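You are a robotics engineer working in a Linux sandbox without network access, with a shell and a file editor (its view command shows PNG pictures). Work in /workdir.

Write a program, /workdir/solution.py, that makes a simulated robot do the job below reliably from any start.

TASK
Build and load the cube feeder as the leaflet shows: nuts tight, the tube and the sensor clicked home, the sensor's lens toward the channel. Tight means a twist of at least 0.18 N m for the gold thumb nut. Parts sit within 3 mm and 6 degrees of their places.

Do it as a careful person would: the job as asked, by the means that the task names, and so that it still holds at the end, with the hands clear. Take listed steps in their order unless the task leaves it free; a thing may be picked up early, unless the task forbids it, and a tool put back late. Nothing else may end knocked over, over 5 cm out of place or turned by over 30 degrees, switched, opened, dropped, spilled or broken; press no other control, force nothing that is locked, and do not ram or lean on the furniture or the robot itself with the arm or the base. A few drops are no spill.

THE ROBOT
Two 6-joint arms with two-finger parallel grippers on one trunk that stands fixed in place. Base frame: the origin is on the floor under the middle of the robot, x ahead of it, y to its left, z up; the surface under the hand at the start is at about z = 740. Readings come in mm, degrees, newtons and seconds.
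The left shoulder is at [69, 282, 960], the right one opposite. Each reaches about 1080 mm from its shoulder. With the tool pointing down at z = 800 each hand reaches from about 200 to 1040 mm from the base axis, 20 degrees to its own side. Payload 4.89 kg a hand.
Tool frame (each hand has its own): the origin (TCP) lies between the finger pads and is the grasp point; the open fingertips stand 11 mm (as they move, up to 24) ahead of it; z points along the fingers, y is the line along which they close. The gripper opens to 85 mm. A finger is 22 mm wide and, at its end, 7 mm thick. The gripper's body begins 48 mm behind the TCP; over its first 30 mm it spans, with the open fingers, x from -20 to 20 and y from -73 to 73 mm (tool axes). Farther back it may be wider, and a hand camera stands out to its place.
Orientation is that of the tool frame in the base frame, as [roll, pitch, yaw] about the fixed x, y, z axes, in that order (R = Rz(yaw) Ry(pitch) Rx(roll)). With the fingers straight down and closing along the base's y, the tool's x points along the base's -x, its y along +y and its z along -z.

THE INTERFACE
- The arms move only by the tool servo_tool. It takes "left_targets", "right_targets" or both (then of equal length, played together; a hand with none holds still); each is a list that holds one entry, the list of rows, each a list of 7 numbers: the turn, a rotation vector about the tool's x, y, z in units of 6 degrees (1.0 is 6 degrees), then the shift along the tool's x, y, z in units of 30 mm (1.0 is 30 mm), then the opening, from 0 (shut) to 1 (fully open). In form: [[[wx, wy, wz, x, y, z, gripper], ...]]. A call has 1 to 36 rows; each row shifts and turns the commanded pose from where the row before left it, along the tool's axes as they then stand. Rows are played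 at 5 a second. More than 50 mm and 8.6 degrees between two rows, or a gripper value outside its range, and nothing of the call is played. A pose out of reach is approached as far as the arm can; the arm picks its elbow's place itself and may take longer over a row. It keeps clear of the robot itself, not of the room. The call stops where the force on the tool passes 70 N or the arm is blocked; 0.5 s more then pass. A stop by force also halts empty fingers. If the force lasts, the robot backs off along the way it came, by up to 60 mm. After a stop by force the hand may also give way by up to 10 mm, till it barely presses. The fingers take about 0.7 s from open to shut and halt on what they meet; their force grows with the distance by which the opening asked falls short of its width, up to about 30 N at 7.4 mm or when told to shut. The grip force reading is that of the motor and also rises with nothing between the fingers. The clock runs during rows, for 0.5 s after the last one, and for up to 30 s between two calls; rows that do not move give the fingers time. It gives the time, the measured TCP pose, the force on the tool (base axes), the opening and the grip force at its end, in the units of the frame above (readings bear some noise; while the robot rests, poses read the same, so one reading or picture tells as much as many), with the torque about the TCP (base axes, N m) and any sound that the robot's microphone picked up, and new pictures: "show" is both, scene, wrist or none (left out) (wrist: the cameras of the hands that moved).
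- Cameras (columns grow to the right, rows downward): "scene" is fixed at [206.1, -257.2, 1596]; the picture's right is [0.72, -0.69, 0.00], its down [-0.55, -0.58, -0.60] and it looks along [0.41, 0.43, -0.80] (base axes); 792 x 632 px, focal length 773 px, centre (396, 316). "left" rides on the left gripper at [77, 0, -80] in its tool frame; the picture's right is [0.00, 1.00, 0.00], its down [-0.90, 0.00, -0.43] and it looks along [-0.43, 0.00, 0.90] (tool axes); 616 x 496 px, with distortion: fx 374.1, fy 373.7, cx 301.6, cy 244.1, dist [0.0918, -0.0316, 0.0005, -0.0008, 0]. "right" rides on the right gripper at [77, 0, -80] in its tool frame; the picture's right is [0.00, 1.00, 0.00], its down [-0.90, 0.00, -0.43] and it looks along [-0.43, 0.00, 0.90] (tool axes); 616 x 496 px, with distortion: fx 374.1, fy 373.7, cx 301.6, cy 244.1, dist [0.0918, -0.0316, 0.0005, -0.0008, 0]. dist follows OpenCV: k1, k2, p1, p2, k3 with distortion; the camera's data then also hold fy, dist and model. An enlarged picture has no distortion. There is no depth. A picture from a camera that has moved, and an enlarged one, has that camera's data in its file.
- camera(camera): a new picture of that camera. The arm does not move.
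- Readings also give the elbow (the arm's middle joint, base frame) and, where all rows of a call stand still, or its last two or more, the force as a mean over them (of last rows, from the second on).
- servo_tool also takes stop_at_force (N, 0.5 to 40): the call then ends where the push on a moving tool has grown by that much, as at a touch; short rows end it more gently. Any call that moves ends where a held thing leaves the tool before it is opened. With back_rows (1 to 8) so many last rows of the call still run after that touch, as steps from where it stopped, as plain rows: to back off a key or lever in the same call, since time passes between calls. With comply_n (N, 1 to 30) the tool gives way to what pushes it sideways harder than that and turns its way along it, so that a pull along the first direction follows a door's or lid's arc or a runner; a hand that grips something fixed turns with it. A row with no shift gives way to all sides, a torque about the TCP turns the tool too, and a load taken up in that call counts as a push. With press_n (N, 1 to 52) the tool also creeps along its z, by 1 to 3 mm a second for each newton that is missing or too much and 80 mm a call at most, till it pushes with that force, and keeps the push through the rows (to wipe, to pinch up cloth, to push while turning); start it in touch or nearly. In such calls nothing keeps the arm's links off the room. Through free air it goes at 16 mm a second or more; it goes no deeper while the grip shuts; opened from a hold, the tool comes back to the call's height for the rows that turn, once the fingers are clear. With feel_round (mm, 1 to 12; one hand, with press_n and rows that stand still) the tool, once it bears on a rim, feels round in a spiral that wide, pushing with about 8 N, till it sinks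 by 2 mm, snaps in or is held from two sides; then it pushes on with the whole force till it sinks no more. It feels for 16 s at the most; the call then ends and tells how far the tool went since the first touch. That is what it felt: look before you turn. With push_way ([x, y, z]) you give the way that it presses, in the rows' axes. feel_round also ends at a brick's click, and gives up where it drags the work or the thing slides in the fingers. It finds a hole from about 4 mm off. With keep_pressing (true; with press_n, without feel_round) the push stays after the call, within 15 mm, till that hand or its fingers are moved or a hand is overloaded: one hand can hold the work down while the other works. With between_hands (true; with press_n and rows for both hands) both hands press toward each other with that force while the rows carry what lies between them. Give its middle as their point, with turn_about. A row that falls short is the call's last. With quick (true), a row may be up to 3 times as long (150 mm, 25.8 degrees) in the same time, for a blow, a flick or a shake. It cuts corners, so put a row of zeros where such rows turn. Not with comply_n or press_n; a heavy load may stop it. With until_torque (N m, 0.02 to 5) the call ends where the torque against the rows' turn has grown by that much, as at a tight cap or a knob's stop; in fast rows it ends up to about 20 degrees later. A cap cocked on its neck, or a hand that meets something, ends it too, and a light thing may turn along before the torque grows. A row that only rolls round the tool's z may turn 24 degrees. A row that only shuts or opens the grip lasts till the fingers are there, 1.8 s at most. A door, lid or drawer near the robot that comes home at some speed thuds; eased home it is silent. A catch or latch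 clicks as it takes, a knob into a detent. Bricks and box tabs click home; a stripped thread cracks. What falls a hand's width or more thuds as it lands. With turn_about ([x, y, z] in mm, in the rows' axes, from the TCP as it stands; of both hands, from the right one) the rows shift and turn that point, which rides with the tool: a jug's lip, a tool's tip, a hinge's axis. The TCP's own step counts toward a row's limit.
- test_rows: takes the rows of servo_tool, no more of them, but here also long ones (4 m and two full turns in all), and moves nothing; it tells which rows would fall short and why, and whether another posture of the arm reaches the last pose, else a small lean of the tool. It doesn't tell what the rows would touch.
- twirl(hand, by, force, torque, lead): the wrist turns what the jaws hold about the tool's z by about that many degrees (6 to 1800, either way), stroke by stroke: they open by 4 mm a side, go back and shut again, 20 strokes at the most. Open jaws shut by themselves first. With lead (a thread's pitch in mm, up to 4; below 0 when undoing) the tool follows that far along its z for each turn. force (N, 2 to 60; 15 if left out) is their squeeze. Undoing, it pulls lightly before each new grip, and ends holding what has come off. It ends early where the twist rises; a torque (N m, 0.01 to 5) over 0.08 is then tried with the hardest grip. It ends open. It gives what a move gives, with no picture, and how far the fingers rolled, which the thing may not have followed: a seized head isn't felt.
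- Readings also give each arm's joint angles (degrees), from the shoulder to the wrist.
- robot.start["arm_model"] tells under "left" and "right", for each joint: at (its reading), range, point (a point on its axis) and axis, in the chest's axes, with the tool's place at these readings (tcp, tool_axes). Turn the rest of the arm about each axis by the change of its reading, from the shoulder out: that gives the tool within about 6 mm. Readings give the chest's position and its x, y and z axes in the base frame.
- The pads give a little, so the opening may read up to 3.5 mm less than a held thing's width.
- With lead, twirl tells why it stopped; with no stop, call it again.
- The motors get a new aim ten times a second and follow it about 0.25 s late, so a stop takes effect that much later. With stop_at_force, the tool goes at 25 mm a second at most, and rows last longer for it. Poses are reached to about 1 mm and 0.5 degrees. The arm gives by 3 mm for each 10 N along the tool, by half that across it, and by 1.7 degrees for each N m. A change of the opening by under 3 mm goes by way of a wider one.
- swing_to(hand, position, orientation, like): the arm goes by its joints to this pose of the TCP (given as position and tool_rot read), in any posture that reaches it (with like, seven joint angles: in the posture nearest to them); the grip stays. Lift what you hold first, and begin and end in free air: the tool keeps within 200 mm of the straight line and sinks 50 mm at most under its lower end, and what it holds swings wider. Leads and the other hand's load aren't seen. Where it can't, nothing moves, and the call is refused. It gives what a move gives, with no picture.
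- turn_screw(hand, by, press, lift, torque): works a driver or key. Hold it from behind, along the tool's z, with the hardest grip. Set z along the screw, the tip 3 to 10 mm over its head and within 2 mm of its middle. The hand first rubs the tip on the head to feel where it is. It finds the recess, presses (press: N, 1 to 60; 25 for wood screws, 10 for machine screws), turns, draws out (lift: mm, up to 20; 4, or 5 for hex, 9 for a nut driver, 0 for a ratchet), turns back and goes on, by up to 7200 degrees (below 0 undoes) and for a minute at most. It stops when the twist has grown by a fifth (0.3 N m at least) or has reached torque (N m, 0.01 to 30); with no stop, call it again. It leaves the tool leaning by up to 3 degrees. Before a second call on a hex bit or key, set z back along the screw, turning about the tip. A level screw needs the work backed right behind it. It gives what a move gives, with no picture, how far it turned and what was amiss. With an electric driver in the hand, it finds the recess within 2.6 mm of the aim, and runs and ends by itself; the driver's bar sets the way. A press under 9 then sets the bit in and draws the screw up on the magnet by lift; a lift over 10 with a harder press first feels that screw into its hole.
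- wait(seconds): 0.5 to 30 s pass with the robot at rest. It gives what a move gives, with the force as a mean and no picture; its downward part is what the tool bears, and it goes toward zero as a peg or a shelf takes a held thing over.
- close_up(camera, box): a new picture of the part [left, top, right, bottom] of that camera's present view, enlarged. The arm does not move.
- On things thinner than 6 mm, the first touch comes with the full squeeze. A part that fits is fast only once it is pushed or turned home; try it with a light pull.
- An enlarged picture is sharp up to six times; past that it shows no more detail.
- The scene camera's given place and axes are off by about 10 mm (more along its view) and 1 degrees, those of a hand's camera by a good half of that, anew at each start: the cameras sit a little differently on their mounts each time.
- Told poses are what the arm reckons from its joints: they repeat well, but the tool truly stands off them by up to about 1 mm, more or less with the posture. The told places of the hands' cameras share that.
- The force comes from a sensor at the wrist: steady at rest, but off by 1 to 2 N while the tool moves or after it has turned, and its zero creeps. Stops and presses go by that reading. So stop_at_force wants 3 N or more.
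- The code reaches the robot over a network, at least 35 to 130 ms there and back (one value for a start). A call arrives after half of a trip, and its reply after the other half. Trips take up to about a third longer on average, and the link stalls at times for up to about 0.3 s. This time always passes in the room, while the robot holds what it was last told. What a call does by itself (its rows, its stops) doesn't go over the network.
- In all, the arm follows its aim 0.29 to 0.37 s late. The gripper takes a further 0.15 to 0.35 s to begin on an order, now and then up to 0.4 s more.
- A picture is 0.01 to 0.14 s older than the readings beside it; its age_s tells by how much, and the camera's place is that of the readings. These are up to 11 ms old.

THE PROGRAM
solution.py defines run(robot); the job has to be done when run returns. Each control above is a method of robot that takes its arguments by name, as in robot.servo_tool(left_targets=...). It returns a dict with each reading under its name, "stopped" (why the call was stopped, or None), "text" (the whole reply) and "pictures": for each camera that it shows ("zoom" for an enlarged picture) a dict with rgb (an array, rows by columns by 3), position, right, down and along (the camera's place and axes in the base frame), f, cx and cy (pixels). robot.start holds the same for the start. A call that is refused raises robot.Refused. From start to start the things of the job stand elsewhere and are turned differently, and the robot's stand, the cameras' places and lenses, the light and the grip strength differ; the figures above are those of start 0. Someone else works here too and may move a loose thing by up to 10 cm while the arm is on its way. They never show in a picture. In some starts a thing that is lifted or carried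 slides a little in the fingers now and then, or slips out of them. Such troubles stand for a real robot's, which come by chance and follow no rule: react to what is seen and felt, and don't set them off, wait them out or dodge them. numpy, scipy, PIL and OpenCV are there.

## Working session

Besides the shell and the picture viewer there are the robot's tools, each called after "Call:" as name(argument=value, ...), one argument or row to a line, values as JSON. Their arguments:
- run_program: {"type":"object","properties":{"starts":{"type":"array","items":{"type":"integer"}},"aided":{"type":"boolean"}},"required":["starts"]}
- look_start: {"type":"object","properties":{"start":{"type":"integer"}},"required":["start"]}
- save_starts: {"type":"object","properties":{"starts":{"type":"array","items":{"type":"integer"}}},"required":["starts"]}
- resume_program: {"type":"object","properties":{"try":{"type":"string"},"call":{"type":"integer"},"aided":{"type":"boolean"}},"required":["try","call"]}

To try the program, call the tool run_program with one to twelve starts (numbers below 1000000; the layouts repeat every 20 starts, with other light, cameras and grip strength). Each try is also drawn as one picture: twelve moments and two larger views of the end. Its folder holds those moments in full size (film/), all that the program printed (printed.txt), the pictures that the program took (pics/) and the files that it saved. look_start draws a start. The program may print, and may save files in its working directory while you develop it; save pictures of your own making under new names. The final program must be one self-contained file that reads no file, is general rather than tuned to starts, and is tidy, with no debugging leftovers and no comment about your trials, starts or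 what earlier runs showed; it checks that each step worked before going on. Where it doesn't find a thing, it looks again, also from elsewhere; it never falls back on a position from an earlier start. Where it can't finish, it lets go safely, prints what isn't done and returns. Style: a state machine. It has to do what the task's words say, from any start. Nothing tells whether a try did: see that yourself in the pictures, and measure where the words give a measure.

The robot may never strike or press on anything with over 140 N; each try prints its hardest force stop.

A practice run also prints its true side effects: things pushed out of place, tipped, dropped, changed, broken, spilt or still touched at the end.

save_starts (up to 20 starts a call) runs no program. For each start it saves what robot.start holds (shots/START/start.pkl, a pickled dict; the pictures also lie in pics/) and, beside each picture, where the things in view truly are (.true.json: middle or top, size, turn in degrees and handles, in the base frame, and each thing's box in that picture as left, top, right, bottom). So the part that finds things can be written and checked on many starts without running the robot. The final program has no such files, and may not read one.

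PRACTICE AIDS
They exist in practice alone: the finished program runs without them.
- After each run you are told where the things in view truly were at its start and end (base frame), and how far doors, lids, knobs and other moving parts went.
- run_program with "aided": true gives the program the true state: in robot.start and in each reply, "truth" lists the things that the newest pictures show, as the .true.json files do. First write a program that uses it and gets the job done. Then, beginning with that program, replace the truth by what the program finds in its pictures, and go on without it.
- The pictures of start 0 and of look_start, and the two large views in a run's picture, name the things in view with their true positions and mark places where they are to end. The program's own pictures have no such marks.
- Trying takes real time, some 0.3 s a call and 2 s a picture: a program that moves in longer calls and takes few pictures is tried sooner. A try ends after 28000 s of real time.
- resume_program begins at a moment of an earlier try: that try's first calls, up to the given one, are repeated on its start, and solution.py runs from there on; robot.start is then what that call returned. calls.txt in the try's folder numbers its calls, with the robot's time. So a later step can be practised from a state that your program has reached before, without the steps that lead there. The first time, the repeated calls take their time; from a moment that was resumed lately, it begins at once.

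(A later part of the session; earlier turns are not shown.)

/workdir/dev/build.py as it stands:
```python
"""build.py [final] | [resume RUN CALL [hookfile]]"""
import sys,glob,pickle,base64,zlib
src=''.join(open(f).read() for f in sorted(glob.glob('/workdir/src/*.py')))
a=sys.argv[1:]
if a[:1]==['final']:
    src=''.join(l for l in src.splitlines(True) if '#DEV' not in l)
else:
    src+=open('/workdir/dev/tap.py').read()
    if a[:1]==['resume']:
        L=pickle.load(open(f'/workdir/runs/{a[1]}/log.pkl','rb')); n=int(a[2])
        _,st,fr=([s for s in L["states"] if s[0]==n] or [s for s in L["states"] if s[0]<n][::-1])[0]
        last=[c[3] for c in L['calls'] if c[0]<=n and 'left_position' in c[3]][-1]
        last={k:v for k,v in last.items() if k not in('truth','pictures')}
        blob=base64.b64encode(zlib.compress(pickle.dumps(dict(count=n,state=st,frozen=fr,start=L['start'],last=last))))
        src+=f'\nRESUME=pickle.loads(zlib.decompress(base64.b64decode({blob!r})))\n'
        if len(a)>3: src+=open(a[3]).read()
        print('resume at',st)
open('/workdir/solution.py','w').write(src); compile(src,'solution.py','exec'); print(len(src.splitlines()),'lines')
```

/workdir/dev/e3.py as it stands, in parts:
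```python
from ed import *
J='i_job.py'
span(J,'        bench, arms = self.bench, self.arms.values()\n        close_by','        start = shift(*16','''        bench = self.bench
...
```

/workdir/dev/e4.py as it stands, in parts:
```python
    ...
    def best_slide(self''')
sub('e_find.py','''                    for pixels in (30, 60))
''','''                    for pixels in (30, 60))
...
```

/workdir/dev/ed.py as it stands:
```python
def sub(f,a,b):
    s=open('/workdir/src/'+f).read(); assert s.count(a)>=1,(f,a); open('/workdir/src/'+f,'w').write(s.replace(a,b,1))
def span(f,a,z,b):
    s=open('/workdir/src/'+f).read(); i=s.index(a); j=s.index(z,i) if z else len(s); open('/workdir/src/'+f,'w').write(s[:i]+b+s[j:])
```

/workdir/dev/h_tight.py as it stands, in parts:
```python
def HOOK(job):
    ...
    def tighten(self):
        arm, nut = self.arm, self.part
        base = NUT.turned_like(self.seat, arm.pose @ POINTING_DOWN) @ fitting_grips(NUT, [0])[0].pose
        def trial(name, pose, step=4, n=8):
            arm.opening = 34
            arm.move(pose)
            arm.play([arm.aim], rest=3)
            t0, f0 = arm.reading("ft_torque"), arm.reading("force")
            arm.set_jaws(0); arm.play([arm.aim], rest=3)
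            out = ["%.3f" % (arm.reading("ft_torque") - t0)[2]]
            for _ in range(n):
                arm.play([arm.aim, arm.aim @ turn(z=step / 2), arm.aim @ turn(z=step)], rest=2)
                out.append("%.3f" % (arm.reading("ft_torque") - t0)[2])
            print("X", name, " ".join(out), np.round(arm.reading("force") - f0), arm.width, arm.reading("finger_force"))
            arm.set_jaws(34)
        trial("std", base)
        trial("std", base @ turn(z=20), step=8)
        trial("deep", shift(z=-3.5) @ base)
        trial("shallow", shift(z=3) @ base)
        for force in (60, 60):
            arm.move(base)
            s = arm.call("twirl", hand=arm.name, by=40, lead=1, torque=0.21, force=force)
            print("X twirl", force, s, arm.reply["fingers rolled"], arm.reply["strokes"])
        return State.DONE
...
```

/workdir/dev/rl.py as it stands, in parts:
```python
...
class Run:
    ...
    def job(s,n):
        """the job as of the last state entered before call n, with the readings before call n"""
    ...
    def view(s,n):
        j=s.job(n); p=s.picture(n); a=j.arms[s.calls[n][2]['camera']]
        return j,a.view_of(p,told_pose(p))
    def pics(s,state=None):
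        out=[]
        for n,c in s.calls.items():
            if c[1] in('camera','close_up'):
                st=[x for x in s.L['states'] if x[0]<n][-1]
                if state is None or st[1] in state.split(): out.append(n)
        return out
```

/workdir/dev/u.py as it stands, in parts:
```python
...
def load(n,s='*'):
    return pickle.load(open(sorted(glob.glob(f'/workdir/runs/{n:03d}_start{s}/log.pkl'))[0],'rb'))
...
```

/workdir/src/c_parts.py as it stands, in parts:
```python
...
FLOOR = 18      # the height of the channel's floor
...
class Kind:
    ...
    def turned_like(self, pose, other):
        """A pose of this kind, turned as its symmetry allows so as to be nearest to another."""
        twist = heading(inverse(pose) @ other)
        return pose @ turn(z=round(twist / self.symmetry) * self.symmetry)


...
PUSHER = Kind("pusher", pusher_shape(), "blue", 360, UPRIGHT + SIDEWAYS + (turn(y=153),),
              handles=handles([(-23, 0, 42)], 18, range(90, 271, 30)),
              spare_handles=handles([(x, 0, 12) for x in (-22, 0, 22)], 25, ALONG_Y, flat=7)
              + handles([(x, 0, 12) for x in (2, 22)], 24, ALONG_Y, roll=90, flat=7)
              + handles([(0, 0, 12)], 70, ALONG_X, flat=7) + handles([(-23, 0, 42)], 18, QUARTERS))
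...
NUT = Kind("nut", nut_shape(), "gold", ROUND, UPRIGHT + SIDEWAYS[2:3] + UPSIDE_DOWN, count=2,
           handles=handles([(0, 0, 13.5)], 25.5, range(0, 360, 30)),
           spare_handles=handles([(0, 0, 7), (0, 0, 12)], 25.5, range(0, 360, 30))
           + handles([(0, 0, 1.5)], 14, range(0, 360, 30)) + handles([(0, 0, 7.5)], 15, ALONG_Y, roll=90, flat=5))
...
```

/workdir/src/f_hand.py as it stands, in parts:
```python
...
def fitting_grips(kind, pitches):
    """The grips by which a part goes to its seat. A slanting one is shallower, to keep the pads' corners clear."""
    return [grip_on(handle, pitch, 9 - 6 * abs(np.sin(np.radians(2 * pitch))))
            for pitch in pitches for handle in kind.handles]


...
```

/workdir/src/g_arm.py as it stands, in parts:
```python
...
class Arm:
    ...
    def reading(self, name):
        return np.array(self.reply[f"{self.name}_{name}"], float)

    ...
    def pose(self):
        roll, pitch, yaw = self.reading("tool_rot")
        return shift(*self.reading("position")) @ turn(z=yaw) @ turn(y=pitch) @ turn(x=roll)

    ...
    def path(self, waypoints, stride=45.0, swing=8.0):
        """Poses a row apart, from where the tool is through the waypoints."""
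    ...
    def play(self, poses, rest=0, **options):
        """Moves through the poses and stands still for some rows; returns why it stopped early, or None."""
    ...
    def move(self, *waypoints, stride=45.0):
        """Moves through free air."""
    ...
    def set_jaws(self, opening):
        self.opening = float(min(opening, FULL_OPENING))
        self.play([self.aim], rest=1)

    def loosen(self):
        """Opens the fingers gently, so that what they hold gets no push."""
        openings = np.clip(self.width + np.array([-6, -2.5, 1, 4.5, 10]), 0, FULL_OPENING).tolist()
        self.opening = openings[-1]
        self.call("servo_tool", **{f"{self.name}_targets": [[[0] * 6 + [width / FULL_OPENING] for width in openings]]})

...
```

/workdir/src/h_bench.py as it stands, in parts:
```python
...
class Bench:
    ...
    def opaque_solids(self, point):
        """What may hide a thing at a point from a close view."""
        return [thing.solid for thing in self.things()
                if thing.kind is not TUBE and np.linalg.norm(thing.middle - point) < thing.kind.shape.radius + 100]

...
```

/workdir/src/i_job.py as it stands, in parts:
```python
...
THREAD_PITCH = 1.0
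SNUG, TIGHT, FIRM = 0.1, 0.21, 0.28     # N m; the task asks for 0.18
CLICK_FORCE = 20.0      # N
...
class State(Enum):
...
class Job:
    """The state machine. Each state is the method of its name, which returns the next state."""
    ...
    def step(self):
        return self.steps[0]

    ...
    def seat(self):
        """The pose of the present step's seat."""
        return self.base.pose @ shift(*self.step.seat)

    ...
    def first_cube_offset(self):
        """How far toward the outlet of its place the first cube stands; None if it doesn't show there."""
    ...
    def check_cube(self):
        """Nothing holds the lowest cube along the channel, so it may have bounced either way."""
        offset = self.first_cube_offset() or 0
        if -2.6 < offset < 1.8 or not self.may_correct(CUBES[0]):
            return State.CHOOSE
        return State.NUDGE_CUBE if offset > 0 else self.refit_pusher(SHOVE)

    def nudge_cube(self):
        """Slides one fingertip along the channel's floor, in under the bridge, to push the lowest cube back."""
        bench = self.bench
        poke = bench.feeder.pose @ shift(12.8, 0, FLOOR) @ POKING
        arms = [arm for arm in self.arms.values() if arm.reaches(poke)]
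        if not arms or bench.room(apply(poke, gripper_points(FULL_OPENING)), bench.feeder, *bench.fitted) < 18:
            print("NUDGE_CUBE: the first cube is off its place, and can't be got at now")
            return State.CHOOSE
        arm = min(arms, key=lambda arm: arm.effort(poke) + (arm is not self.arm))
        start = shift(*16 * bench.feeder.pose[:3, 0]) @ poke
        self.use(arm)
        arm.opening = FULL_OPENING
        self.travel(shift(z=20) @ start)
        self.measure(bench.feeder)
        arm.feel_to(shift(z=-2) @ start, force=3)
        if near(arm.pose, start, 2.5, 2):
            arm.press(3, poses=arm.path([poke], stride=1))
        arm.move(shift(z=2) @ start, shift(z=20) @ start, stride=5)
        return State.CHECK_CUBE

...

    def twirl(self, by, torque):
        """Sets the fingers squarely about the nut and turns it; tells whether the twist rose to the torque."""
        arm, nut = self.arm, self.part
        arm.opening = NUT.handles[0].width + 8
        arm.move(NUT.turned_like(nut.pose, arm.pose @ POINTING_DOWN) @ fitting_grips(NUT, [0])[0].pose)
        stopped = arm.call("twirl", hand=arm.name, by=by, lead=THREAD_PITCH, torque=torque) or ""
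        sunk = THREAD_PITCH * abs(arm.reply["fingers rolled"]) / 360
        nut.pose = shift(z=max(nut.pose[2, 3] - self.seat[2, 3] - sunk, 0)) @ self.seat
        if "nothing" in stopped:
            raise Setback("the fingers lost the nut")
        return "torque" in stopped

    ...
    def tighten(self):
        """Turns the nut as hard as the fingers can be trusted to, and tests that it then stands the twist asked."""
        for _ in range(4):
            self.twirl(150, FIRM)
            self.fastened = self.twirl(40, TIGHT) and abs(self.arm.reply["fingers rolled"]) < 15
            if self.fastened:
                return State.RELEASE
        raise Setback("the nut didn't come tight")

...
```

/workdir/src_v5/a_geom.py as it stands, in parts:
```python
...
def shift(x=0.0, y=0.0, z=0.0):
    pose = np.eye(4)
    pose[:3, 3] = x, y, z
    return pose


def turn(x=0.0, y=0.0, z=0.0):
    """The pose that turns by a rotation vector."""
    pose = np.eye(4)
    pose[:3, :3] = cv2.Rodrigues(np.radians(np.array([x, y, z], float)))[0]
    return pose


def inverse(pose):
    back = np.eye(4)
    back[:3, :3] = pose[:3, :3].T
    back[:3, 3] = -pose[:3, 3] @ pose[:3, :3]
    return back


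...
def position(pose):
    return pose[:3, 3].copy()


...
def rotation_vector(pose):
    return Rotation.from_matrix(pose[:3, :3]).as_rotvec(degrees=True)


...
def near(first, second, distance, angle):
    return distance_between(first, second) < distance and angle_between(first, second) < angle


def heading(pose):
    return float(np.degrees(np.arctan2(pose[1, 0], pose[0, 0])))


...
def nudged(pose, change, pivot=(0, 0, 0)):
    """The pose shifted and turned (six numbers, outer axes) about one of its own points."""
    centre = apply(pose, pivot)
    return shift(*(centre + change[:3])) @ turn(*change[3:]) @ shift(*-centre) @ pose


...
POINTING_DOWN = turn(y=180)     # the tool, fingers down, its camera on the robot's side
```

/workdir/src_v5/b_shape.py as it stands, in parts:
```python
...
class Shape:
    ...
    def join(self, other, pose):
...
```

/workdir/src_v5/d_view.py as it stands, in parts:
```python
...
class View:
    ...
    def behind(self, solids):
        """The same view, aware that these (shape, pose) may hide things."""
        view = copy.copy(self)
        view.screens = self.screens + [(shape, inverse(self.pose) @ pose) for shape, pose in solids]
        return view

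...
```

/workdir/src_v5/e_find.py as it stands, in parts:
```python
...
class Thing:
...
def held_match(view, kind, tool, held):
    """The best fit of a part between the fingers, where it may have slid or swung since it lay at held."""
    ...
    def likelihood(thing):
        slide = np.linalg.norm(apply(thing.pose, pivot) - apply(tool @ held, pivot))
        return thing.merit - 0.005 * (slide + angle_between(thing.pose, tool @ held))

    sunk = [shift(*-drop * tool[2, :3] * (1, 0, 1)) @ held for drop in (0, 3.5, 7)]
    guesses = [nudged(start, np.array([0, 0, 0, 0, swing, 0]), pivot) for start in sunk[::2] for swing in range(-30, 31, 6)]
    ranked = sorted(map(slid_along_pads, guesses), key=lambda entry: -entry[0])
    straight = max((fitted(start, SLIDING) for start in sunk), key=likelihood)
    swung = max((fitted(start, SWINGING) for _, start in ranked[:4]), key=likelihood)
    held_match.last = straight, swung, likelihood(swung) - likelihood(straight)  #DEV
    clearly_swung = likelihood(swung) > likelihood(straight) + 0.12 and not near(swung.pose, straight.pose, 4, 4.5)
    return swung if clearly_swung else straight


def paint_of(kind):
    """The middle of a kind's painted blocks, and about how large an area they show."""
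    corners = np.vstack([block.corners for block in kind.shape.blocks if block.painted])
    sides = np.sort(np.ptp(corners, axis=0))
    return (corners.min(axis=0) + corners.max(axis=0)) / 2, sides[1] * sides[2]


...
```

```bash
cd /workdir; grep -l "until_torque\|twirl" runs/00*/solution.py runs/010*/solution.py; for r in 003 004 005 006; do echo $r; grep -n -i "twirl\|torque\|nut" runs/${r}_start0/printed.txt | cut -c1-170 | head -24; done
```

```text
runs/005_start0/solution.py
runs/009_start0/solution.py
runs/009_start2/solution.py
runs/009_start7/solution.py
runs/010_start0/solution.py
003
3:servo_tool time_s: 3.3|position: [723.9, 130.8, 925.3]|tool_rot: [-179.7, -25.0, 179.7]|force: [-1.7, 1.3, 0.2]|ft_torque: [-0.13, -0.18, 0.07]|width: 85.2|finger_force
4:servo_tool time_s: 5.1|position: [723.9, 130.8, 925.3]|tool_rot: [-179.7, -25.0, 179.7]|force: [-1.7, 1.4, 0.0]|mean force: [-1.59, 1.32, 0.01]|ft_torque: [-0.13, -0.17
6:servo_tool time_s: 6.7|position: [650.3, 129.5, 922.7]|tool_rot: [179.6, -0.2, 180.0]|force: [-0.2, 0.0, 0.0]|ft_torque: [0.0, -0.02, 0.0]|width: 85.2|finger_force: 0.1
7:servo_tool time_s: 7.6|position: [650.4, 129.3, 923.7]|tool_rot: [179.6, -0.3, 180.0]|force: [-0.4, 0.2, -0.3]|mean force: [-0.43, -0.03, -0.1]|ft_torque: [-0.03, -0.06
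9:servo_tool time_s: 10.9|position: [690.3, 105.5, 926.9]|tool_rot: [-179.9, -5.2, -89.8]|force: [3.0, -0.8, 2.6]|ft_torque: [0.14, 0.48, -0.19]|width: 85.2|finger_force:
10:servo_tool time_s: 11.8|position: [690.3, 105.5, 926.5]|tool_rot: [-179.9, -5.2, -89.9]|force: [2.6, -0.8, 2.9]|mean force: [2.62, -0.75, 2.67]|ft_torque: [0.15, 0.42,
12:servo_tool time_s: 14.6|position: [690.6, 126.2, 927.0]|tool_rot: [-180.0, -5.2, -18.5]|force: [4.2, -1.8, 3.6]|ft_torque: [0.27, 0.69, -0.22]|width: 85.2|finger_force
13:servo_tool time_s: 15.5|position: [690.6, 126.1, 926.9]|tool_rot: [-180.0, -5.2, -18.6]|force: [4.0, -2.0, 3.2]|mean force: [4.14, -1.73, 3.29]|ft_torque: [0.3, 0.65, 
15:servo_tool time_s: 16.9|position: [657.6, 141.6, 924.8]|tool_rot: [-179.8, -25.1, -19.8]|force: [3.7, -1.1, 3.2]|ft_torque: [0.22, 0.74, -0.23]|width: 85.2|finger_forc
16:servo_tool time_s: 17.8|position: [657.6, 141.4, 924.5]|tool_rot: [-179.8, -25.0, -19.8]|force: [3.7, -1.2, 3.0]|mean force: [3.75, -0.96, 3.18]|ft_torque: [0.22, 0.73
18:servo_tool time_s: 21.6|position: [714.0, 154.1, 895.2]|tool_rot: [-179.8, -25.1, -135.2]|force: [0.0, 0.7, 1.7]|ft_torque: [0.02, 0.0, -0.06]|width: 85.2|finger_force
19:servo_tool time_s: 22.4|position: [714.0, 154.0, 895.2]|tool_rot: [-179.9, -25.0, -135.1]|force: [-0.1, 0.8, 2.0]|mean force: [-0.09, 0.67, 1.68]|ft_torque: [0.01, -0.
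21:servo_tool time_s: 25.7|position: [642.6, 177.2, 914.7]|tool_rot: [179.9, 9.9, 134.7]|force: [-1.8, 0.2, -1.5]|ft_torque: [-0.08, -0.3, 0.13]|width: 85.2|finger_force:
22:servo_tool time_s: 26.6|position: [642.7, 177.2, 914.5]|tool_rot: [180.0, 9.9, 134.8]|force: [-1.6, 0.2, -1.3]|mean force: [-1.65, 0.29, -1.51]|ft_torque: [-0.08, -0.2
24:servo_tool time_s: 28.6|position: [599.3, 300.2, 999.9]|tool_rot: [-179.7, 0.3, 179.9]|force: [-0.5, 0.0, -0.2]|ft_torque: [-0.01, -0.07, -0.01]|width: 85.2|finger_for
25:wait time_s: 30.1|position: [599.4, 300.0, 999.6]|tool_rot: [-179.8, 0.2, 179.8]|force: [-0.3, -0.3, 0.0]|mean force: [-0.38, -0.37, -0.17]|ft_torque: [0.03, -0.05, 0.
26:servo_tool time_s: 31.4|position: [599.4, 300.0, 999.6]|tool_rot: [-179.8, 0.2, 179.8]|force: [-0.3, -0.3, -0.1]|mean force: [-0.38, -0.34, -0.12]|ft_torque: [0.02, -0
27:servo_tool time_s: 32.5|position: [599.4, 300.0, 999.6]|tool_rot: [-179.8, 0.2, 179.8]|force: [-0.5, -0.4, -0.2]|mean force: [-0.43, -0.3, -0.14]|ft_torque: [0.05, -0.
28:servo_tool time_s: 33.9|position: [599.4, 300.0, 999.6]|tool_rot: [-179.8, 0.2, 179.8]|force: [-0.3, -0.1, -0.1]|mean force: [-0.38, -0.26, -0.14]|ft_torque: [0.0, -0.
29:servo_tool time_s: 35.2|position: [599.4, 300.0, 999.6]|tool_rot: [-179.8, 0.2, 179.8]|force: [-0.6, -0.2, -0.2]|mean force: [-0.37, -0.3, -0.18]|ft_torque: [0.03, -0.
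004
005
3:servo_tool time_s: 5.8|position: [554.4, 281.6, 798.2]|tool_rot: [-180.0, 0.0, 141.0]|force: [-0.1, 0.0, 0.2]|ft_torque: [0.01, -0.01, 0.0]|width: 37.6|finger_force: 0.
4:servo_tool time_s: 7.3|position: [553.9, 282.1, 798.2]|tool_rot: [-180.0, 0.0, 141.0]|force: [0.1, -0.2, 0.3]|mean force: [0.11, -0.13, 0.12]|ft_torque: [0.05, 0.0, 0.0
6:servo_tool time_s: 8.8|position: [554.1, 281.4, 827.9]|tool_rot: [-180.0, 0.0, 141.0]|force: [0.3, -0.2, -0.7]|ft_torque: [0.04, 0.04, -0.01]|width: 18.0|finger_force: 
8:servo_tool time_s: 15.8|position: [695.5, 234.6, 847.4]|tool_rot: [-179.9, -0.1, -140.9]|force: [3.3, -1.3, 1.6]|mean force: [3.28, -1.24, 1.74]|ft_torque: [0.19, 0.5, 
10:servo_tool time_s: 17.4|position: [695.2, 234.4, 841.1]|tool_rot: [-179.9, -0.1, -140.9]|force: [-0.3, -0.4, -0.2]|ft_torque: [0.05, 0.03, 0.0]|width: 18.0|finger_forc
11:servo_tool time_s: 18.7|position: [695.2, 234.3, 841.2]|tool_rot: [-179.9, -0.1, -140.9]|force: [0.0, 0.2, -0.2]|mean force: [0.01, -0.12, -0.03]|ft_torque: [-0.02, 0.
15:servo_tool time_s: 27.8|position: [678.9, 438.1, 787.0]|tool_rot: [180.0, 0.2, 143.2]|force: [0.4, 0.2, 0.5]|ft_torque: [-0.02, 0.04, 0.01]|width: 44.4|finger_force: 0
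16:servo_tool time_s: 29.7|position: [678.9, 438.1, 786.9]|tool_rot: [179.9, 0.2, 142.8]|force: [0.1, 0.0, 0.2]|mean force: [0.19, 0.13, 0.25]|ft_torque: [0.0, 0.01, 0.0]
18:servo_tool time_s: 31.2|position: [678.6, 437.8, 816.7]|tool_rot: [180.0, 0.2, 142.8]|force: [0.2, 0.1, -0.8]|ft_torque: [-0.02, 0.03, -0.02]|width: 22.0|finger_force:
20:servo_tool time_s: 39.2|position: [744.0, 84.0, 813.9]|tool_rot: [-179.9, 0.3, -179.8]|force: [1.8, -0.8, 0.8]|mean force: [1.82, -0.74, 0.78]|ft_torque: [0.12, 0.26, 
22:servo_tool time_s: 41.2|position: [743.4, 84.1, 807.5]|tool_rot: [-179.9, 0.2, -179.8]|force: [-0.6, 0.2, 0.4]|ft_torque: [-0.05, 0.04, 0.0]|width: 22.0|finger_force: 
23:servo_tool time_s: 42.9|position: [742.9, 84.0, 806.8]|tool_rot: [-179.9, 0.2, -179.8]|force: [-3.4, 0.9, 5.8]|mean force: [-3.06, 0.7, 6.27]|ft_torque: [0.0, 0.12, -0
24:servo_tool time_s: 44.6|position: [742.3, 84.3, 797.3]|tool_rot: [-180.0, -0.1, -179.7]|force: [-10.3, 2.6, 16.8]|mean force: [-7.15, 2.03, 9.16]|ft_torque: [-0.01, 0.
25:servo_tool time_s: 46.2|position: [742.3, 84.2, 797.3]|tool_rot: [-180.0, -0.1, -179.6]|force: [-13.2, 3.6, 25.7]|mean force: [-12.12, 3.47, 22.94]|ft_torque: [0.01, 0
26:servo_tool time_s: 48.4|position: [742.3, 84.3, 797.3]|tool_rot: [-180.0, 0.0, -179.5]|force: [0.0, 0.0, 0.2]|mean force: [-0.02, 0.18, 0.18]|ft_torque: [-0.01, 0.0, -
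30:servo_tool time_s: 57.5|position: [773.9, 337.1, 772.7]|tool_rot: [179.8, -0.2, -151.0]|force: [-0.4, 0.3, 0.1]|ft_torque: [-0.05, -0.07, 0.0]|width: 64.0|finger_force
31:servo_tool time_s: 59.9|position: [774.3, 336.7, 772.9]|tool_rot: [179.8, -0.2, -151.0]|force: [-0.2, 0.2, 0.3]|mean force: [-0.22, 0.27, 0.2]|ft_torque: [0.01, 0.01, 
33:servo_tool time_s: 61.4|position: [773.8, 337.3, 802.4]|tool_rot: [179.7, -0.2, -151.0]|force: [-0.8, 0.1, -1.1]|ft_torque: [-0.01, -0.11, -0.01]|width: 44.4|finger_fo
35:servo_tool time_s: 68.1|position: [696.2, 159.2, 841.9]|tool_rot: [-179.8, 0.1, -89.7]|force: [2.0, -0.5, 1.2]|mean force: [2.06, -0.54, 0.87]|ft_torque: [0.08, 0.3, -
37:servo_tool time_s: 72.2|position: [695.0, 159.0, 818.0]|tool_rot: [179.9, -0.1, -90.3]|force: [-0.3, -0.1, 0.4]|ft_torque: [-0.02, -0.03, 0.0]|width: 44.4|finger_force
38:servo_tool time_s: 73.5|position: [695.0, 159.0, 817.9]|tool_rot: [179.9, 0.0, -90.3]|force: [-0.4, 0.0, 0.1]|mean force: [-0.22, 0.06, 0.04]|ft_torque: [0.0, -0.06, 0
40:===== gold thumb nut
42:servo_tool time_s: 83.2|position: [807.5, 219.1, 768.8]|tool_rot: [-179.9, 0.1, 179.8]|force: [-0.3, -0.3, 0.2]|ft_torque: [0.04, -0.04, 0.0]|width: 46.4|finger_force:
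43:servo_tool time_s: 84.7|position: [807.5, 219.1, 768.6]|tool_rot: [-179.9, 0.1, 179.8]|force: [-0.3, 0.4, 0.4]|mean force: [-0.19, 0.11, 0.13]|ft_torque: [-0.03, -0.05
006
```

```bash
cd /workdir; grep -n "RUN_DOWN\|twirl" runs/032_start110/trace.txt | cut -c1-100 | head -5; cat > dev/h_tight2.py <<'E'
def HOOK(job):
    def run_down(self):
        arm, stud = self.arm, shift(*self.seat[:2, 3], 0)
        def yaw():
            T = self.robot.camera(camera=arm.name)["truth"]
            T = [t for t in (T if isinstance(T, list) else sum(T.values(), [])) if "gold" in str(t)]
            T = [t for t in T if np.linalg.norm(np.array(t.get("middle"))[:2] - self.seat[:2, 3]) < 5]
            return [(t.get("turn"), t["middle"][2]) if "turn" in t else t for t in T[:1]]
        arm.play([stud @ turn(z=-angle) @ inverse(stud) @ arm.aim for angle in range(0, 121, 8)], until_torque=FIRM)
        self.part.pose, self.held = shift(z=self.height) @ self.seat, None
        arm.loosen()
        any(self.twirl(900, SNUG) for _ in range(5))
        print("X snug", yaw())
        for torque in (0.1, 0.14, 0.18, 0.21, 0.28, 0.21):
            s = self.twirl(60, torque); print("X twirl", torque, s, arm.reply["fingers rolled"], yaw())
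        for rep in range(2):
            arm.opening = 34
            arm.move(NUT.turned_like(self.seat, arm.pose @ POINTING_DOWN) @ fitting_grips(NUT, [0])[0].pose)
            arm.play([arm.aim], rest=3); t0 = arm.reading("ft_torque")
            arm.set_jaws(0)
            arm.play([arm.aim @ turn(z=-a) for a in range(0, 61, 4)], rest=2)
            print("X undone", yaw(), (arm.reading("ft_torque") - t0)[2])
            for k in range(16 + 4 * rep):
                arm.play([arm.aim, arm.aim @ turn(z=2), arm.aim @ turn(z=4)], rest=0)
                print("X step", 4 * k + 4, "%.2f" % (arm.reading("ft_torque") - t0)[2], yaw())
                if (arm.reading("ft_torque") - t0)[2] > 0.45: break
        return State.DONE
    Job.run_down = run_down
E
python - <<'E'
import pickle
L=pickle.load(open('/workdir/runs/024_start20/log.pkl','rb'))
c=[c for c in L['calls'] if c[1]=='camera'][5]; print(str(c[3].get('truth'))[:500])
E
```

```text
187:== RUN_DOWN @141 nut
191:  #145 twirl l n0 {'by': 900, 'lead': 1.0, 'torque': 0.1} t348 p[688.1, 59.6, 825.6] r[179.3, 0.
193:  #147 twirl l n0 {'by': 900, 'lead': 1.0, 'torque': 0.1} t414 p[689.2, 60.3, 822.3] r[179.2, -0
195:  #149 twirl l n0 {'by': 900, 'lead': 1.0, 'torque': 0.1} t452 p[688.9, 59.5, 822.1] r[179.8, 0.
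198:  #151 twirl l n0 {'by': 150, 'lead': 1.0, 'torque': 0.28} t467 p[688.6, 59.9, 822.2] r[179.9, 0
[{'name': 'blue pusher', 'centre': [532.0, 277.0, 765.0], 'size': [70.0, 25.0, 50.0], 'yaw': -168.0, 'tilt': 0, 'foot_top_z': [740.0, 790.0]}, {'name': 'orange bridge', 'centre': [774.0, 337.0, 751.0], 'size': [50.0, 140.0, 22.0], 'yaw': 29.0, 'tilt': 0, 'foot_top_z': [740.0, 762.0]}, {'name': 'purple cube', 'centre': [716.0, -4.0, 752.0], 'size': [25.0, 25.0, 25.0], 'yaw': -70.0, 'tilt': 0, 'foot_top_z': [740.0, 765.0]}, {'name': 'white cube', 'centre': [839.0, 123.0, 752.0], 'size': [25.0, 25.
```

```bash
cd /workdir; sed -i 's/t.get("middle")/t["centre"]/; s/return \[(t.get("turn").*/return T[0]["yaw"] if T else None/' dev/h_tight2.py; python dev/build.py resume 032_start110 141 dev/h_tight2.py
```

```text
resume at RUN_DOWN
2262 lines
```

Call:
resume_program(
  try="032_start110",
  call=141,
  aided=true,
)

```text
start 110: the program ran to its end; ended at 606 s after 109 calls; force stops 0; side effects: feeder nut1 is still touched; picture: runs/034_start110/film.png
truly, at the start (base frame, mm): blue pusher middle [560.0, 123.0, 765.0], turned 142.0 degrees; orange bridge middle [763.0, 280.0, 751.0], turned 43.0 degrees; purple cube middle [835.0, -44.0, 752.0], turned -25.0 degrees; white cube middle [786.0, -115.0, 752.0], turned 102.0 degrees; pink cube middle [875.0, 89.0, 752.0], turned 30.0 degrees; steel weight middle [835.0, -121.0, 762.0], turned -123.0 degrees; gold thumb nut middle [624.0, -63.0, 747.0], turned 53.0 degrees; gold thumb nut middle [552.0, 25.0, 747.0], turned 78.0 degrees; magazine tube middle [767.0, -216.0, 771.0], turned -176.0 degrees; green sensor middle [542.0, 209.0, 762.0], turned 55.0 degrees; sensor stand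 middle [715.0, 405.0, 748.0], turned -90.0 degrees
truly, at the end (base frame, mm): blue pusher middle [745.0, 110.0, 783.0], turned -90.0 degrees; orange bridge middle [745.0, 60.0, 796.0], turned 90.0 degrees; purple cube middle [835.0, -44.0, 752.0], turned -25.0 degrees; white cube middle [786.0, -115.0, 752.0], turned 102.0 degrees; pink cube middle [875.0, 89.0, 752.0], turned 30.0 degrees; steel weight middle [835.0, -121.0, 762.0], turned -123.0 degrees; gold thumb nut middle [689.0, 60.0, 800.0], turned 2.0 degrees; gold thumb nut middle [552.0, 25.0, 747.0], turned 78.0 degrees; magazine tube middle [767.0, -216.0, 771.0], turned -176.0 degrees; green sensor middle [793.0, -15.0, 772.0], turned -89.0 degrees; feeder leaflet middle [1031.0, 40.0, 873.0], turned -90.0 degrees; sensor stand middle [715.0, 405.0, 748.0], turned -90.0 degrees
done 0 real 525 s {'servo_tool': 133, 'twirl': 346, 'camera': 45}
X step 44 0.26 31.0 x1; X step 48 0.19 27.0 x1; X step 52 0.16 24.0 x1; X step 56 0.11 21.0 x1; X step 60 0.17 17.0 x1; X step 64 0.19 14.0 x1; X step 68 0.22 10.0 x1; X step 72 0.20 7.0 x1; X step 76 0.21 4.0 x1; X step 80 0.24 2.0 x1
```

```bash
cd /workdir; grep "^X" runs/034_start110/trace.txt | sed 's/X step //' | tr '\n' ';'; tail -3 runs/034_start110/trace.txt | cut -c1-200
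```

```text
X snug 41.0;X twirl 0.1 True 0.0 40.0;X twirl 0.14 True 0.0 38.0;X twirl 0.18 True 0.0 35.0;X twirl 0.21 True 0.0 32.0;X twirl 0.28 True 0.0 23.0;X twirl 0.21 True 0.0 18.0;X undone 76.0 -0.03;4 0.03 72.0;8 0.01 68.0;12 0.02 64.0;16 0.03 60.0;20 0.03 56.0;24 0.04 53.0;28 0.03 48.0;32 0.09 44.0;36 0.12 40.0;40 0.11 37.0;44 0.17 34.0;48 0.26 31.0;52 0.23 27.0;56 0.11 24.0;60 0.12 21.0;64 0.15 17.0;X undone 72.0 -0.030000000000000002;4 0.03 68.0;8 0.02 64.0;12 0.02 60.0;16 0.04 56.0;20 0.06 52.0;24 0.08 48.0;28 0.08 45.0;32 0.11 41.0;36 0.16 37.0;40 0.16 34.0;44 0.26 31.0;48 0.19 27.0;52 0.16 24.0;56 0.11 21.0;60 0.17 17.0;64 0.19 14.0;68 0.22 10.0;72 0.20 7.0;76 0.21 4.0;80 0.24 2.0;X step 76 0.21 4.0
  #249 servo l n2  t606 p[689.1, 59.8, 822.3] r[-179.8, 0.1, 159.0] f[0.2, -5.3, -0.1] tz0.22 w25.2 g43 
X step 80 0.24 2.0
```

```bash
cd /workdir; python - <<'E'
s=open('dev/h_tight2.py').read()
i=s.index('        for torque in (0.1,'); j=s.index('        return State.DONE')
s=s[:i]+'''        base = NUT.turned_like(self.seat, arm.pose @ POINTING_DOWN) @ fitting_grips(NUT, [0])[0].pose
        for twist, torque in ((0, 0.1), (17, 0.18), (30, 0.18), (55, 0.25), (8, 0.25), (41, 0.33), (70, 0.42), (20, 0.5)):
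            arm.set_jaws(34)
            arm.move(base @ turn(z=twist + 40))
            arm.set_jaws(0)
            back = 70 - yaw()
            arm.play([arm.aim @ turn(z=-a) for a in np.linspace(0, back, 16)], rest=2)
            y0, t0 = yaw(), arm.reading("ft_torque")
            s = arm.play([arm.aim @ turn(z=a) for a in np.arange(0, 90.1, 2.5)], until_torque=torque)
            print("X", torque, y0, "->", yaw(), bool(s), "%.2f" % (arm.reading("ft_torque") - t0)[2], (s or "")[:90])
'''+s[j:]
open('dev/h_tight3.py','w').write(s)
E
python dev/build.py resume 032_start110 141 dev/h_tight3.py
```

```text
resume at RUN_DOWN
2259 lines
```

Call:
resume_program(
  try="032_start110",
  call=141,
  aided=true,
)

```text
start 110: the program ran to its end; ended at 586 s after 73 calls; force stops 0; side effects: feeder nut1 is still touched; picture: runs/035_start110/film.png
truly, at the start (base frame, mm): blue pusher middle [560.0, 123.0, 765.0], turned 142.0 degrees; orange bridge middle [763.0, 280.0, 751.0], turned 43.0 degrees; purple cube middle [835.0, -44.0, 752.0], turned -25.0 degrees; white cube middle [786.0, -115.0, 752.0], turned 102.0 degrees; pink cube middle [875.0, 89.0, 752.0], turned 30.0 degrees; steel weight middle [835.0, -121.0, 762.0], turned -123.0 degrees; gold thumb nut middle [624.0, -63.0, 747.0], turned 53.0 degrees; gold thumb nut middle [552.0, 25.0, 747.0], turned 78.0 degrees; magazine tube middle [767.0, -216.0, 771.0], turned -176.0 degrees; green sensor middle [542.0, 209.0, 762.0], turned 55.0 degrees; sensor stand middle [715.0, 405.0, 748.0], turned -90.0 degrees
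truly, at the end (base frame, mm): blue pusher middle [745.0, 110.0, 783.0], turned -90.0 degrees; orange bridge middle [745.0, 60.0, 796.0], turned 90.0 degrees; purple cube middle [835.0, -44.0, 752.0], turned -25.0 degrees; white cube middle [786.0, -115.0, 752.0], turned 102.0 degrees; pink cube middle [875.0, 89.0, 752.0], turned 30.0 degrees; steel weight middle [835.0, -121.0, 762.0], turned -123.0 degrees; gold thumb nut middle [689.0, 60.0, 800.0], turned -6.0 degrees; gold thumb nut middle [552.0, 25.0, 747.0], turned 78.0 degrees; magazine tube middle [767.0, -216.0, 771.0], turned -176.0 degrees; green sensor middle [793.0, -15.0, 772.0], turned -89.0 degrees; feeder leaflet middle [1031.0, 40.0, 873.0], turned -90.0 degrees; sensor stand middle [715.0, 405.0, 748.0], turned -90.0 degrees
done 0 real 400 s {'servo_tool': 185, 'twirl': 193, 'camera': 22}
X snug 41.0 x1; X 0.1 69.0 -> 45.0 True -0.06 stopped in row 11 (l x1; X 0.18 69.0 -> 39.0 True -0.13 stopped in row 13 ( x1; X 0.18 64.0 -> 37.0 True -0.09 stopped in row 12 ( x1; X 0.25 69.0 -> 33.0 True -0.14 stopped in row 15 ( x1; X 0.25 59.0 -> 31.0 True -0.20 stopped in row 13 ( x1; X 0.33 59.0 -> 13.0 True 0.02 stopped in row 22 (l x1; X 0.42 69.0 -> 3.0 False 0.07  x1; X 0.5 45.0 -> -6.0 False 0.28  x1
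```

```bash
cd /workdir; grep "^X" runs/035_start110/trace.txt; grep until_torque runs/035_start110/trace.txt | cut -c1-260 | tail -8
```

```text
X snug 41.0
X 0.1 69.0 -> 45.0 True -0.06 stopped in row 11 (left hand): the torque grew by the amount asked; the commanded pose is 
X 0.18 69.0 -> 39.0 True -0.13 stopped in row 13 (left hand): the torque grew by the amount asked; the commanded pose is 
X 0.18 64.0 -> 37.0 True -0.09 stopped in row 12 (left hand): the torque grew by the amount asked; the commanded pose is 
X 0.25 69.0 -> 33.0 True -0.14 stopped in row 15 (left hand): the torque grew by the amount asked; the commanded pose is 
X 0.25 59.0 -> 31.0 True -0.20 stopped in row 13 (left hand): the torque grew by the amount asked; the commanded pose is 
X 0.33 59.0 -> 13.0 True 0.02 stopped in row 22 (left hand): the torque grew by the amount asked; the commanded pose is 
X 0.42 69.0 -> 3.0 False 0.07 
X 0.5 45.0 -> -6.0 False 0.28 
  #157 servo l n36 {'until_torque': 0.1} t467 p[689.3, 59.7, 821.4] r[180.0, 0.3, 169.8] f[0.0, 0.2, 0.3] tz-0.08 w25.6 g43 stopped in row 11 (left hand): the torque grew by the amount asked; the commanded pose is now the measured one
  #165 servo l n36 {'until_torque': 0.18} t481 p[688.3, 59.7, 821.9] r[179.8, 0.0, 142.3] f[-0.5, -0.7, 0.9] tz-0.14 w24.8 g43 stopped in row 13 (left hand): the torque grew by the amount asked; the commanded pose is now the measured one
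  #173 servo l n36 {'until_torque': 0.18} t495 p[688.7, 59.9, 821.9] r[179.9, -0.2, 140.1] f[-0.5, -0.5, 0.1] tz-0.11 w24.8 g43 stopped in row 12 (left hand): the torque grew by the amount asked; the commanded pose is now the measured one
  #181 servo l n36 {'until_torque': 0.25} t509 p[688.7, 60.1, 821.9] r[179.9, 0.1, 106.8] f[0.0, -0.3, 1.8] tz-0.15 w24.8 g43 stopped in row 15 (left hand): the torque grew by the amount asked; the commanded pose is now the measured one
  #189 servo l n36 {'until_torque': 0.25} t523 p[688.6, 59.9, 822.0] r[-180.0, 0.0, 165.4] f[0.4, -0.4, 0.0] tz-0.22 w24.8 g43 stopped in row 13 (left hand): the torque grew by the amount asked; the commanded pose is now the measured one
  #197 servo l n36 {'until_torque': 0.33} t541 p[688.7, 60.1, 822.0] r[180.0, -0.1, 114.8] f[-0.9, -0.9, 3.2] tz-0.01 w24.8 g43 stopped in row 22 (left hand): the torque grew by the amount asked; the commanded pose is now the measured one
  #205 servo l n36 {'until_torque': 0.42} t563 p[689.6, 60.7, 822.1] r[-179.9, -0.3, 62.5] f[2.7, -0.1, 2.8] tz0.07 w25.6 g42 
  #213 servo l n36 {'until_torque': 0.5} t586 p[688.6, 59.8, 821.5] r[-179.9, 0.0, 122.2] f[1.3, -1.3, 0.2] tz0.22 w25.2 g43 
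```

```bash
cd /workdir/dev; grep -l crack ../runs/*/trace.txt; cat > t43.py <<'E'
from rl import *
import sys
g=globals()
for d in sorted(glob.glob('/workdir/runs/032_*')):
    r=Run(os.path.basename(d)); out=[]
    for n in r.pics('ALIGN'):
        if r.calls[n][1]!='close_up': continue
        j=r.job(n)
        if j.step.kind is not PUSHER: break
        j,v=r.view(n); a=j.arm; v=v.behind(j.bench.opaque_solids(position(a.pose)))
        G=held_match.__globals__; o=[]
        for sp in [(0.5,1,4,0,0,4),(0.5,1,4,0,0,0.01)]:
            G['SLIDING']=sp; s=held_match(v,PUSHER,a.pose,j.held); o.append('%.1f e%.2f'%(rotation_vector(inverse(a.pose)@s.pose@inverse(j.held))[2],s.edges))
        o.append(' '.join('%.2f'%held_match(v,PUSHER,a.pose,nudged(j.held,np.array([0,0,0,0,0,t]),(-23,0,40))).edges for t in range(-4,5,1)))
        out.append('%d tw%d '%(n,heading(j.held))+' | '.join(o))
    print(r.name[-3:],'\n    '.join(out))
E
python t43.py
```

```text
102 85 tw-60 -0.2 e0.87 | -0.0 e0.89 | 0.39 0.42 0.57 0.71 0.89 0.63 0.48 0.45 0.42
110 69 tw-30 0.1 e0.76 | 0.0 e0.80 | 0.36 0.39 0.48 0.66 0.80 0.72 0.50 0.43 0.42
111 70 tw-90 0.4 e0.85 | 0.0 e0.85 | 0.31 0.32 0.44 0.53 0.85 0.79 0.42 0.38 0.35
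112 69 tw-30 0.1 e0.86 | 0.0 e0.89 | 0.33 0.38 0.47 0.60 0.89 0.70 0.53 0.40 0.36
113 122 tw-90 3.2 e0.53 | 4.9 e0.90 | 0.23 0.24 0.22 0.22 0.90 0.91 0.90 0.54 0.51
    130 tw-86 -0.0 e0.56 | -0.0 e0.56 | 0.91 0.90 0.90 0.91 0.56 0.47 0.51 0.38 0.33
    138 tw-86 -0.1 e0.55 | -0.0 e0.57 | 0.89 0.90 0.90 0.45 0.57 0.45 0.46 0.36 0.34
114 80 tw-89 0.2 e0.83 | 0.0 e0.81 | 0.38 0.40 0.52 0.65 0.81 0.73 0.50 0.41 0.41
115 70 tw-60 0.2 e0.79 | 0.0 e0.80 | 0.42 0.46 0.50 0.66 0.80 0.74 0.49 0.45 0.36
116 69 tw-89 0.1 e0.80 | 0.0 e0.76 | 0.40 0.37 0.48 0.61 0.76 0.63 0.46 0.37 0.31
117 70 tw-60 -0.0 e0.75 | -0.0 e0.76 | 0.37 0.42 0.51 0.61 0.76 0.63 0.47 0.44 0.39
118 70 tw-89 2.9 e0.64 | 4.2 e0.89 | 0.25 0.27 0.89 0.53 0.89 0.44 0.49 0.66 0.69
    78 tw-86 0.3 e0.64 | 0.0 e0.63 | 0.89 0.89 0.49 0.49 0.63 0.68 0.49 0.38 0.35
119 75 tw-30 0.1 e0.78 | 0.0 e0.79 | 0.37 0.42 0.50 0.70 0.79 0.67 0.48 0.44 0.42
122 69 tw-90 0.5 e0.92 | 0.0 e0.75 | 0.87 0.40 0.45 0.52 0.75 0.78 0.51 0.50 0.35
```

```bash
cd /workdir/dev; cat > t44.py <<'E'
from rl import *
import sys
for d in sorted(glob.glob('/workdir/runs/032_*')+glob.glob('/workdir/runs/024_*'))[int(sys.argv[1])::2]:
    r=Run(os.path.basename(d))
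    for n in r.pics('ALIGN'):
        if r.calls[n][1]!='close_up': continue
        j,v=r.view(n); a=j.arm; v=v.behind(j.bench.opaque_solids(position(a.pose))); K=j.step.kind
        held_match(v,K,a.pose,j.held); st,sw,gain=held_match.last
        rel=lambda s: inverse(a.pose)@s.pose
        print('%.2f'%gain,r.name[-3:],n,K.name.split()[0],int(near(sw.pose,st.pose,4,4.5)),'e%.2f %.2f'%(st.edges,sw.edges),np.round(position(rel(st))-position(j.held),1),np.round(rotation_vector(rel(st)@inverse(j.held)),1),np.round(position(rel(sw))-position(j.held),1),np.round(rotation_vector(rel(sw)@inverse(j.held)),1))
E
(python t44.py 0 > /tmp/a0 &) ; python t44.py 1 > /tmp/a1; while pgrep -f t44.py >/dev/null; do sleep 2; done; cat /tmp/a0 /tmp/a1 | wc -l; cat /tmp/a0 /tmp/a1 | sort -rn | head -22 | tr -s ' '; cat /tmp/a0 /tmp/a1 | sort -k6 | head -8 | tr -s ' '
```

```text
233
0.42 112 256 white 1 e0.54 0.98 [ 0. -0.1 -0.3] [ 0. -0. -0.1] [-2.1 0.1 2.8] [-0. 1.9 0.2]
0.37 113 122 pusher 1 e0.53 0.90 [1.2 0.2 0.5] [ 0. -0. 3.2] [-0. 0.2 0.3] [-0.2 -3.8 4.9]
0.34 113 138 pusher 1 e0.55 0.90 [-0.1 -0.1 -0.3] [ 0. 0. -0.1] [-1.3 -0. -0.5] [ 0.1 -3.6 1.5]
0.33 113 130 pusher 1 e0.56 0.90 [-0. -0. 0.] [-0. 0. -0.] [-1.2 0. -0.3] [ 0. -3.7 1.6]
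0.26 111 343 pink 1 e0.71 0.98 [-0. 0. -0.1] [-0. -0. 0.2] [-0. 0. -0.2] [-0.1 -1. 0.2]
0.25 t39 292 pink 1 e0.72 0.98 [-0. -0.1 0. ] [-0. -0. 0.1] [ 0. -0. 0.2] [-0. 1.1 0.1]
0.25 t33 319 white 1 e0.74 1.00 [ 0. 0.1 -0.2] [-0. -0. -0.3] [ 0.3 0. -0.2] [ 0. 1.4 -0.1]
0.25 t32 288 pink 1 e0.74 1.00 [0.1 0.1 0.2] [0. 0. 0.1] [0.1 0.1 0.4] [-0. 1.2 0.1]
0.25 116 281 pink 1 e0.74 1.00 [-0.2 0. 0.1] [ 0. -0. -0.1] [-0.4 0. 0.5] [-0. 1.3 -0.1]
0.24 t20 340 white 1 e0.75 1.00 [0. 0.1 0. ] [-0. -0. -0.7] [-0. 0.1 0.4] [ 0. 1.5 -0.7]
0.24 118 78 pusher 1 e0.64 0.89 [ 0. 0. -0.2] [0. 0. 0.3] [-0.8 -0. -0.2] [ 0. -2.8 1.2]
0.24 118 70 pusher 1 e0.64 0.89 [1.1 0.3 1. ] [-0. -0. 2.9] [0.1 0.3 0.9] [ 0.1 -2.8 4.2]
0.24 112 288 pink 1 e0.75 1.00 [-0. 0.2 0.2] [-0. 0. 0.1] [-0. 0.2 0.4] [-0. 1.2 -0. ]
0.23 113 388 pink 1 e0.72 0.96 [-0.1 -0. -0.2] [ 0. -0. -0.1] [-0.1 -0. 0.3] [ 0. 1.3 -0.2]
0.22 102 348 pink 1 e0.77 1.00 [-0. 0.1 -0.1] [ 0. -0. -0.] [-0. 0.1 0.1] [-0. 1.1 -0.2]
0.21 t37 372 pink 1 e0.78 1.00 [-0. 0.1 0.1] [ 0. -0. 0.2] [0. 0.1 0.3] [0. 1.5 0.2]
0.21 122 308 pink 1 e0.78 1.00 [-0.1 -0.1 -0.2] [-0. 0. -0.] [-0.1 -0.1 0.1] [-0. 1.2 -0. ]
0.20 t33 346 pink 1 e0.75 0.96 [-0. 0. 0.2] [-0. -0. -0.] [0. 0. 0.4] [-0. 1.4 -0.1]
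0.20 116 252 white 1 e0.78 1.00 [-0.1 0.1 -0. ] [-0. 0. 0.7] [-0.4 0. 0.7] [-0. 1.4 0.4]
0.19 t38 286 pink 1 e0.80 1.00 [ 0.1 -0. 0.2] [-0. 0. 0.] [ 0.3 -0. 0.2] [ 0. 1.2 -0.1]
0.19 t36 281 pink 1 e0.78 0.98 [ 0. -0. 0.1] [-0. -0. 0.1] [ 0. -0. 0.3] [-0. 1.1 0. ]
0.19 t22 392 pink 1 e0.80 1.00 [ 0.1 -0.2 0.4] [-0. -0. -0.1] [ 0.3 -0.2 0.5] [-0. 1.3 -0.1]
0.37 113 122 pusher 1 e0.53 0.90 [1.2 0.2 0.5] [ 0. -0. 3.2] [-0. 0.2 0.3] [-0.2 -3.8 4.9]
0.42 112 256 white 1 e0.54 0.98 [ 0. -0.1 -0.3] [ 0. -0. -0.1] [-2.1 0.1 2.8] [-0. 1.9 0.2]
0.34 113 138 pusher 1 e0.55 0.90 [-0.1 -0.1 -0.3] [ 0. 0. -0.1] [-1.3 -0. -0.5] [ 0.1 -3.6 1.5]
0.33 113 130 pusher 1 e0.56 0.90 [-0. -0. 0.] [-0. 0. -0.] [-1.2 0. -0.3] [ 0. -3.7 1.6]
0.17 t20 402 weight 1 e0.63 0.81 [ 0.9 -0.1 -1.7] [-0. -0. -0.1] [ 1.9 -0. -4.1] [ 0.1 -0.4 -0.4]
0.24 118 78 pusher 1 e0.64 0.89 [ 0. 0. -0.2] [0. 0. 0.3] [-0.8 -0. -0.2] [ 0. -2.8 1.2]
0.24 118 70 pusher 1 e0.64 0.89 [1.1 0.3 1. ] [-0. -0. 2.9] [0.1 0.3 0.9] [ 0.1 -2.8 4.2]
-0.05 111 263 tube 0 e0.65 0.62 [-0. 0.2 4.3] [-0. 0. -0.5] [-3.1 -0.1 7.5] [ 0. -4.4 0.4]
```

```bash
cd /workdir/dev; cat > /tmp/e.py <<'E'
from ed import *
span('e_find.py','    held_match.last = straight','\n\n\ndef paint_of','''    gain = likelihood(swung) - likelihood(straight)
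    held_match.last = straight, swung, gain  #DEV
    needed = 0.2 if near(swung.pose, straight.pose, 4, 4.5) else 0.12
    return swung if gain > needed and not near(swung.pose, straight.pose, 2.5, 2.2) else straight''')
sub('i_job.py','SNUG, TIGHT, FIRM = 0.1, 0.21, 0.28     # N m; the task asks for 0.18','SNUG, TIGHT, FIRM = 0.1, 0.18, 0.32     # N m')
sub('i_job.py','''    def twirl(self, by, torque):''','''    def twirl(self, by, torque, squeeze=60):''')
sub('i_job.py','lead=THREAD_PITCH, torque=torque)','force=squeeze, lead=THREAD_PITCH, torque=torque)')
sub('i_job.py','self.twirl(900, SNUG) for','self.twirl(900, SNUG, squeeze=15) for')
sub('i_job.py','''        for _ in range(4):
            self.twirl(150, FIRM)
            self.fastened = self.twirl(40, TIGHT) and''','''        for _ in range(4):
            margin = max(0.04 - 0.005 * self.tries["twists"], 0)
            self.tries["twists"] += 1
            self.twirl(150, FIRM)
            self.fastened = self.twirl(40, TIGHT + margin) and''')
sub('i_job.py','shift(12.8, 0, FLOOR)','shift(12.1, 0, FLOOR)')
sub('i_job.py','''        offset = self.first_cube_offset() or 0
        if -2.6 < offset''','''        offset = self.first_cube_offset()
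        if offset is None:
            print("CHECK_CUBE: the first cube doesn't show now")
        if offset is None or -2.6 < offset''')
E
PYTHONPATH=. python /tmp/e.py; cd ..; python dev/build.py; cat dev/x_slip.py
```

```text
2237 lines

class Job2(Job):
    """drops parts on purpose; skips the twirling"""
    def travel(self, goal):
        arm = self.arm
        if not hasattr(Job2, 'rng') and self.bench and self.part: Job2.rng = np.random.default_rng(SEED + int(self.bench.feeder.pose[0, 3] * 100))
        if self.held is None or self.tries["drops"] >= DROPS or self.relaying or self.step.kind.name not in ONLY:
            return Job.travel(self, goal)
        self.tries["drops"] += 1
        path = arm.path(self.bench.route(arm, goal, apply(self.held, self.part.kind.shape.table[::3, :3])), 35)
        far = max(Job2.rng.uniform(-15, FAR), 1)
        k = next(i for i, p in enumerate(path) if np.linalg.norm((p - goal)[:2, 3]) <= far)
        k = max(k - 2, 0)
        steps = [inverse(a) @ b for a, b in itertools.pairwise(path[:k + 4])] + [np.eye(4)] * 2
        rows = [[*rotation_vector(s) / 6, *position(s) / 30, (arm.width + 6) / 85 * (i >= k)] for i, s in enumerate(steps)]
        for i in range(0, len(rows), 36):
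            arm.call("servo_tool", **{f"{arm.name}_targets": [np.array(rows[i:i + 36]).tolist()]})
        arm.set_jaws(0)
        self.tries["setbacks"] -= 1
        raise Setback("dropped")

    def check_pusher(self):
        return Job.check_pusher(self) if self.bench.built(PUSHER) else State.CHOOSE

    def give_up(self):
        print("FAILED", self.step.title)
        if self.step.kind in (BRIDGE, TUBE, *CUBES): return Job.give_up(self)
        Job.give_up(self)
        self.steps.pop(0)
        return State.REVIEW

    def survey(self):
        self.steps = [s for s in self.steps if s.kind is not NUT or NUTS]
        return Job.survey(self)


SEED, DROPS, FAR, NUTS = 4, 1, 110, True
ONLY = [k.name for k in LOOSE_KINDS]
_run = lambda robot: Job2(robot).run()
```

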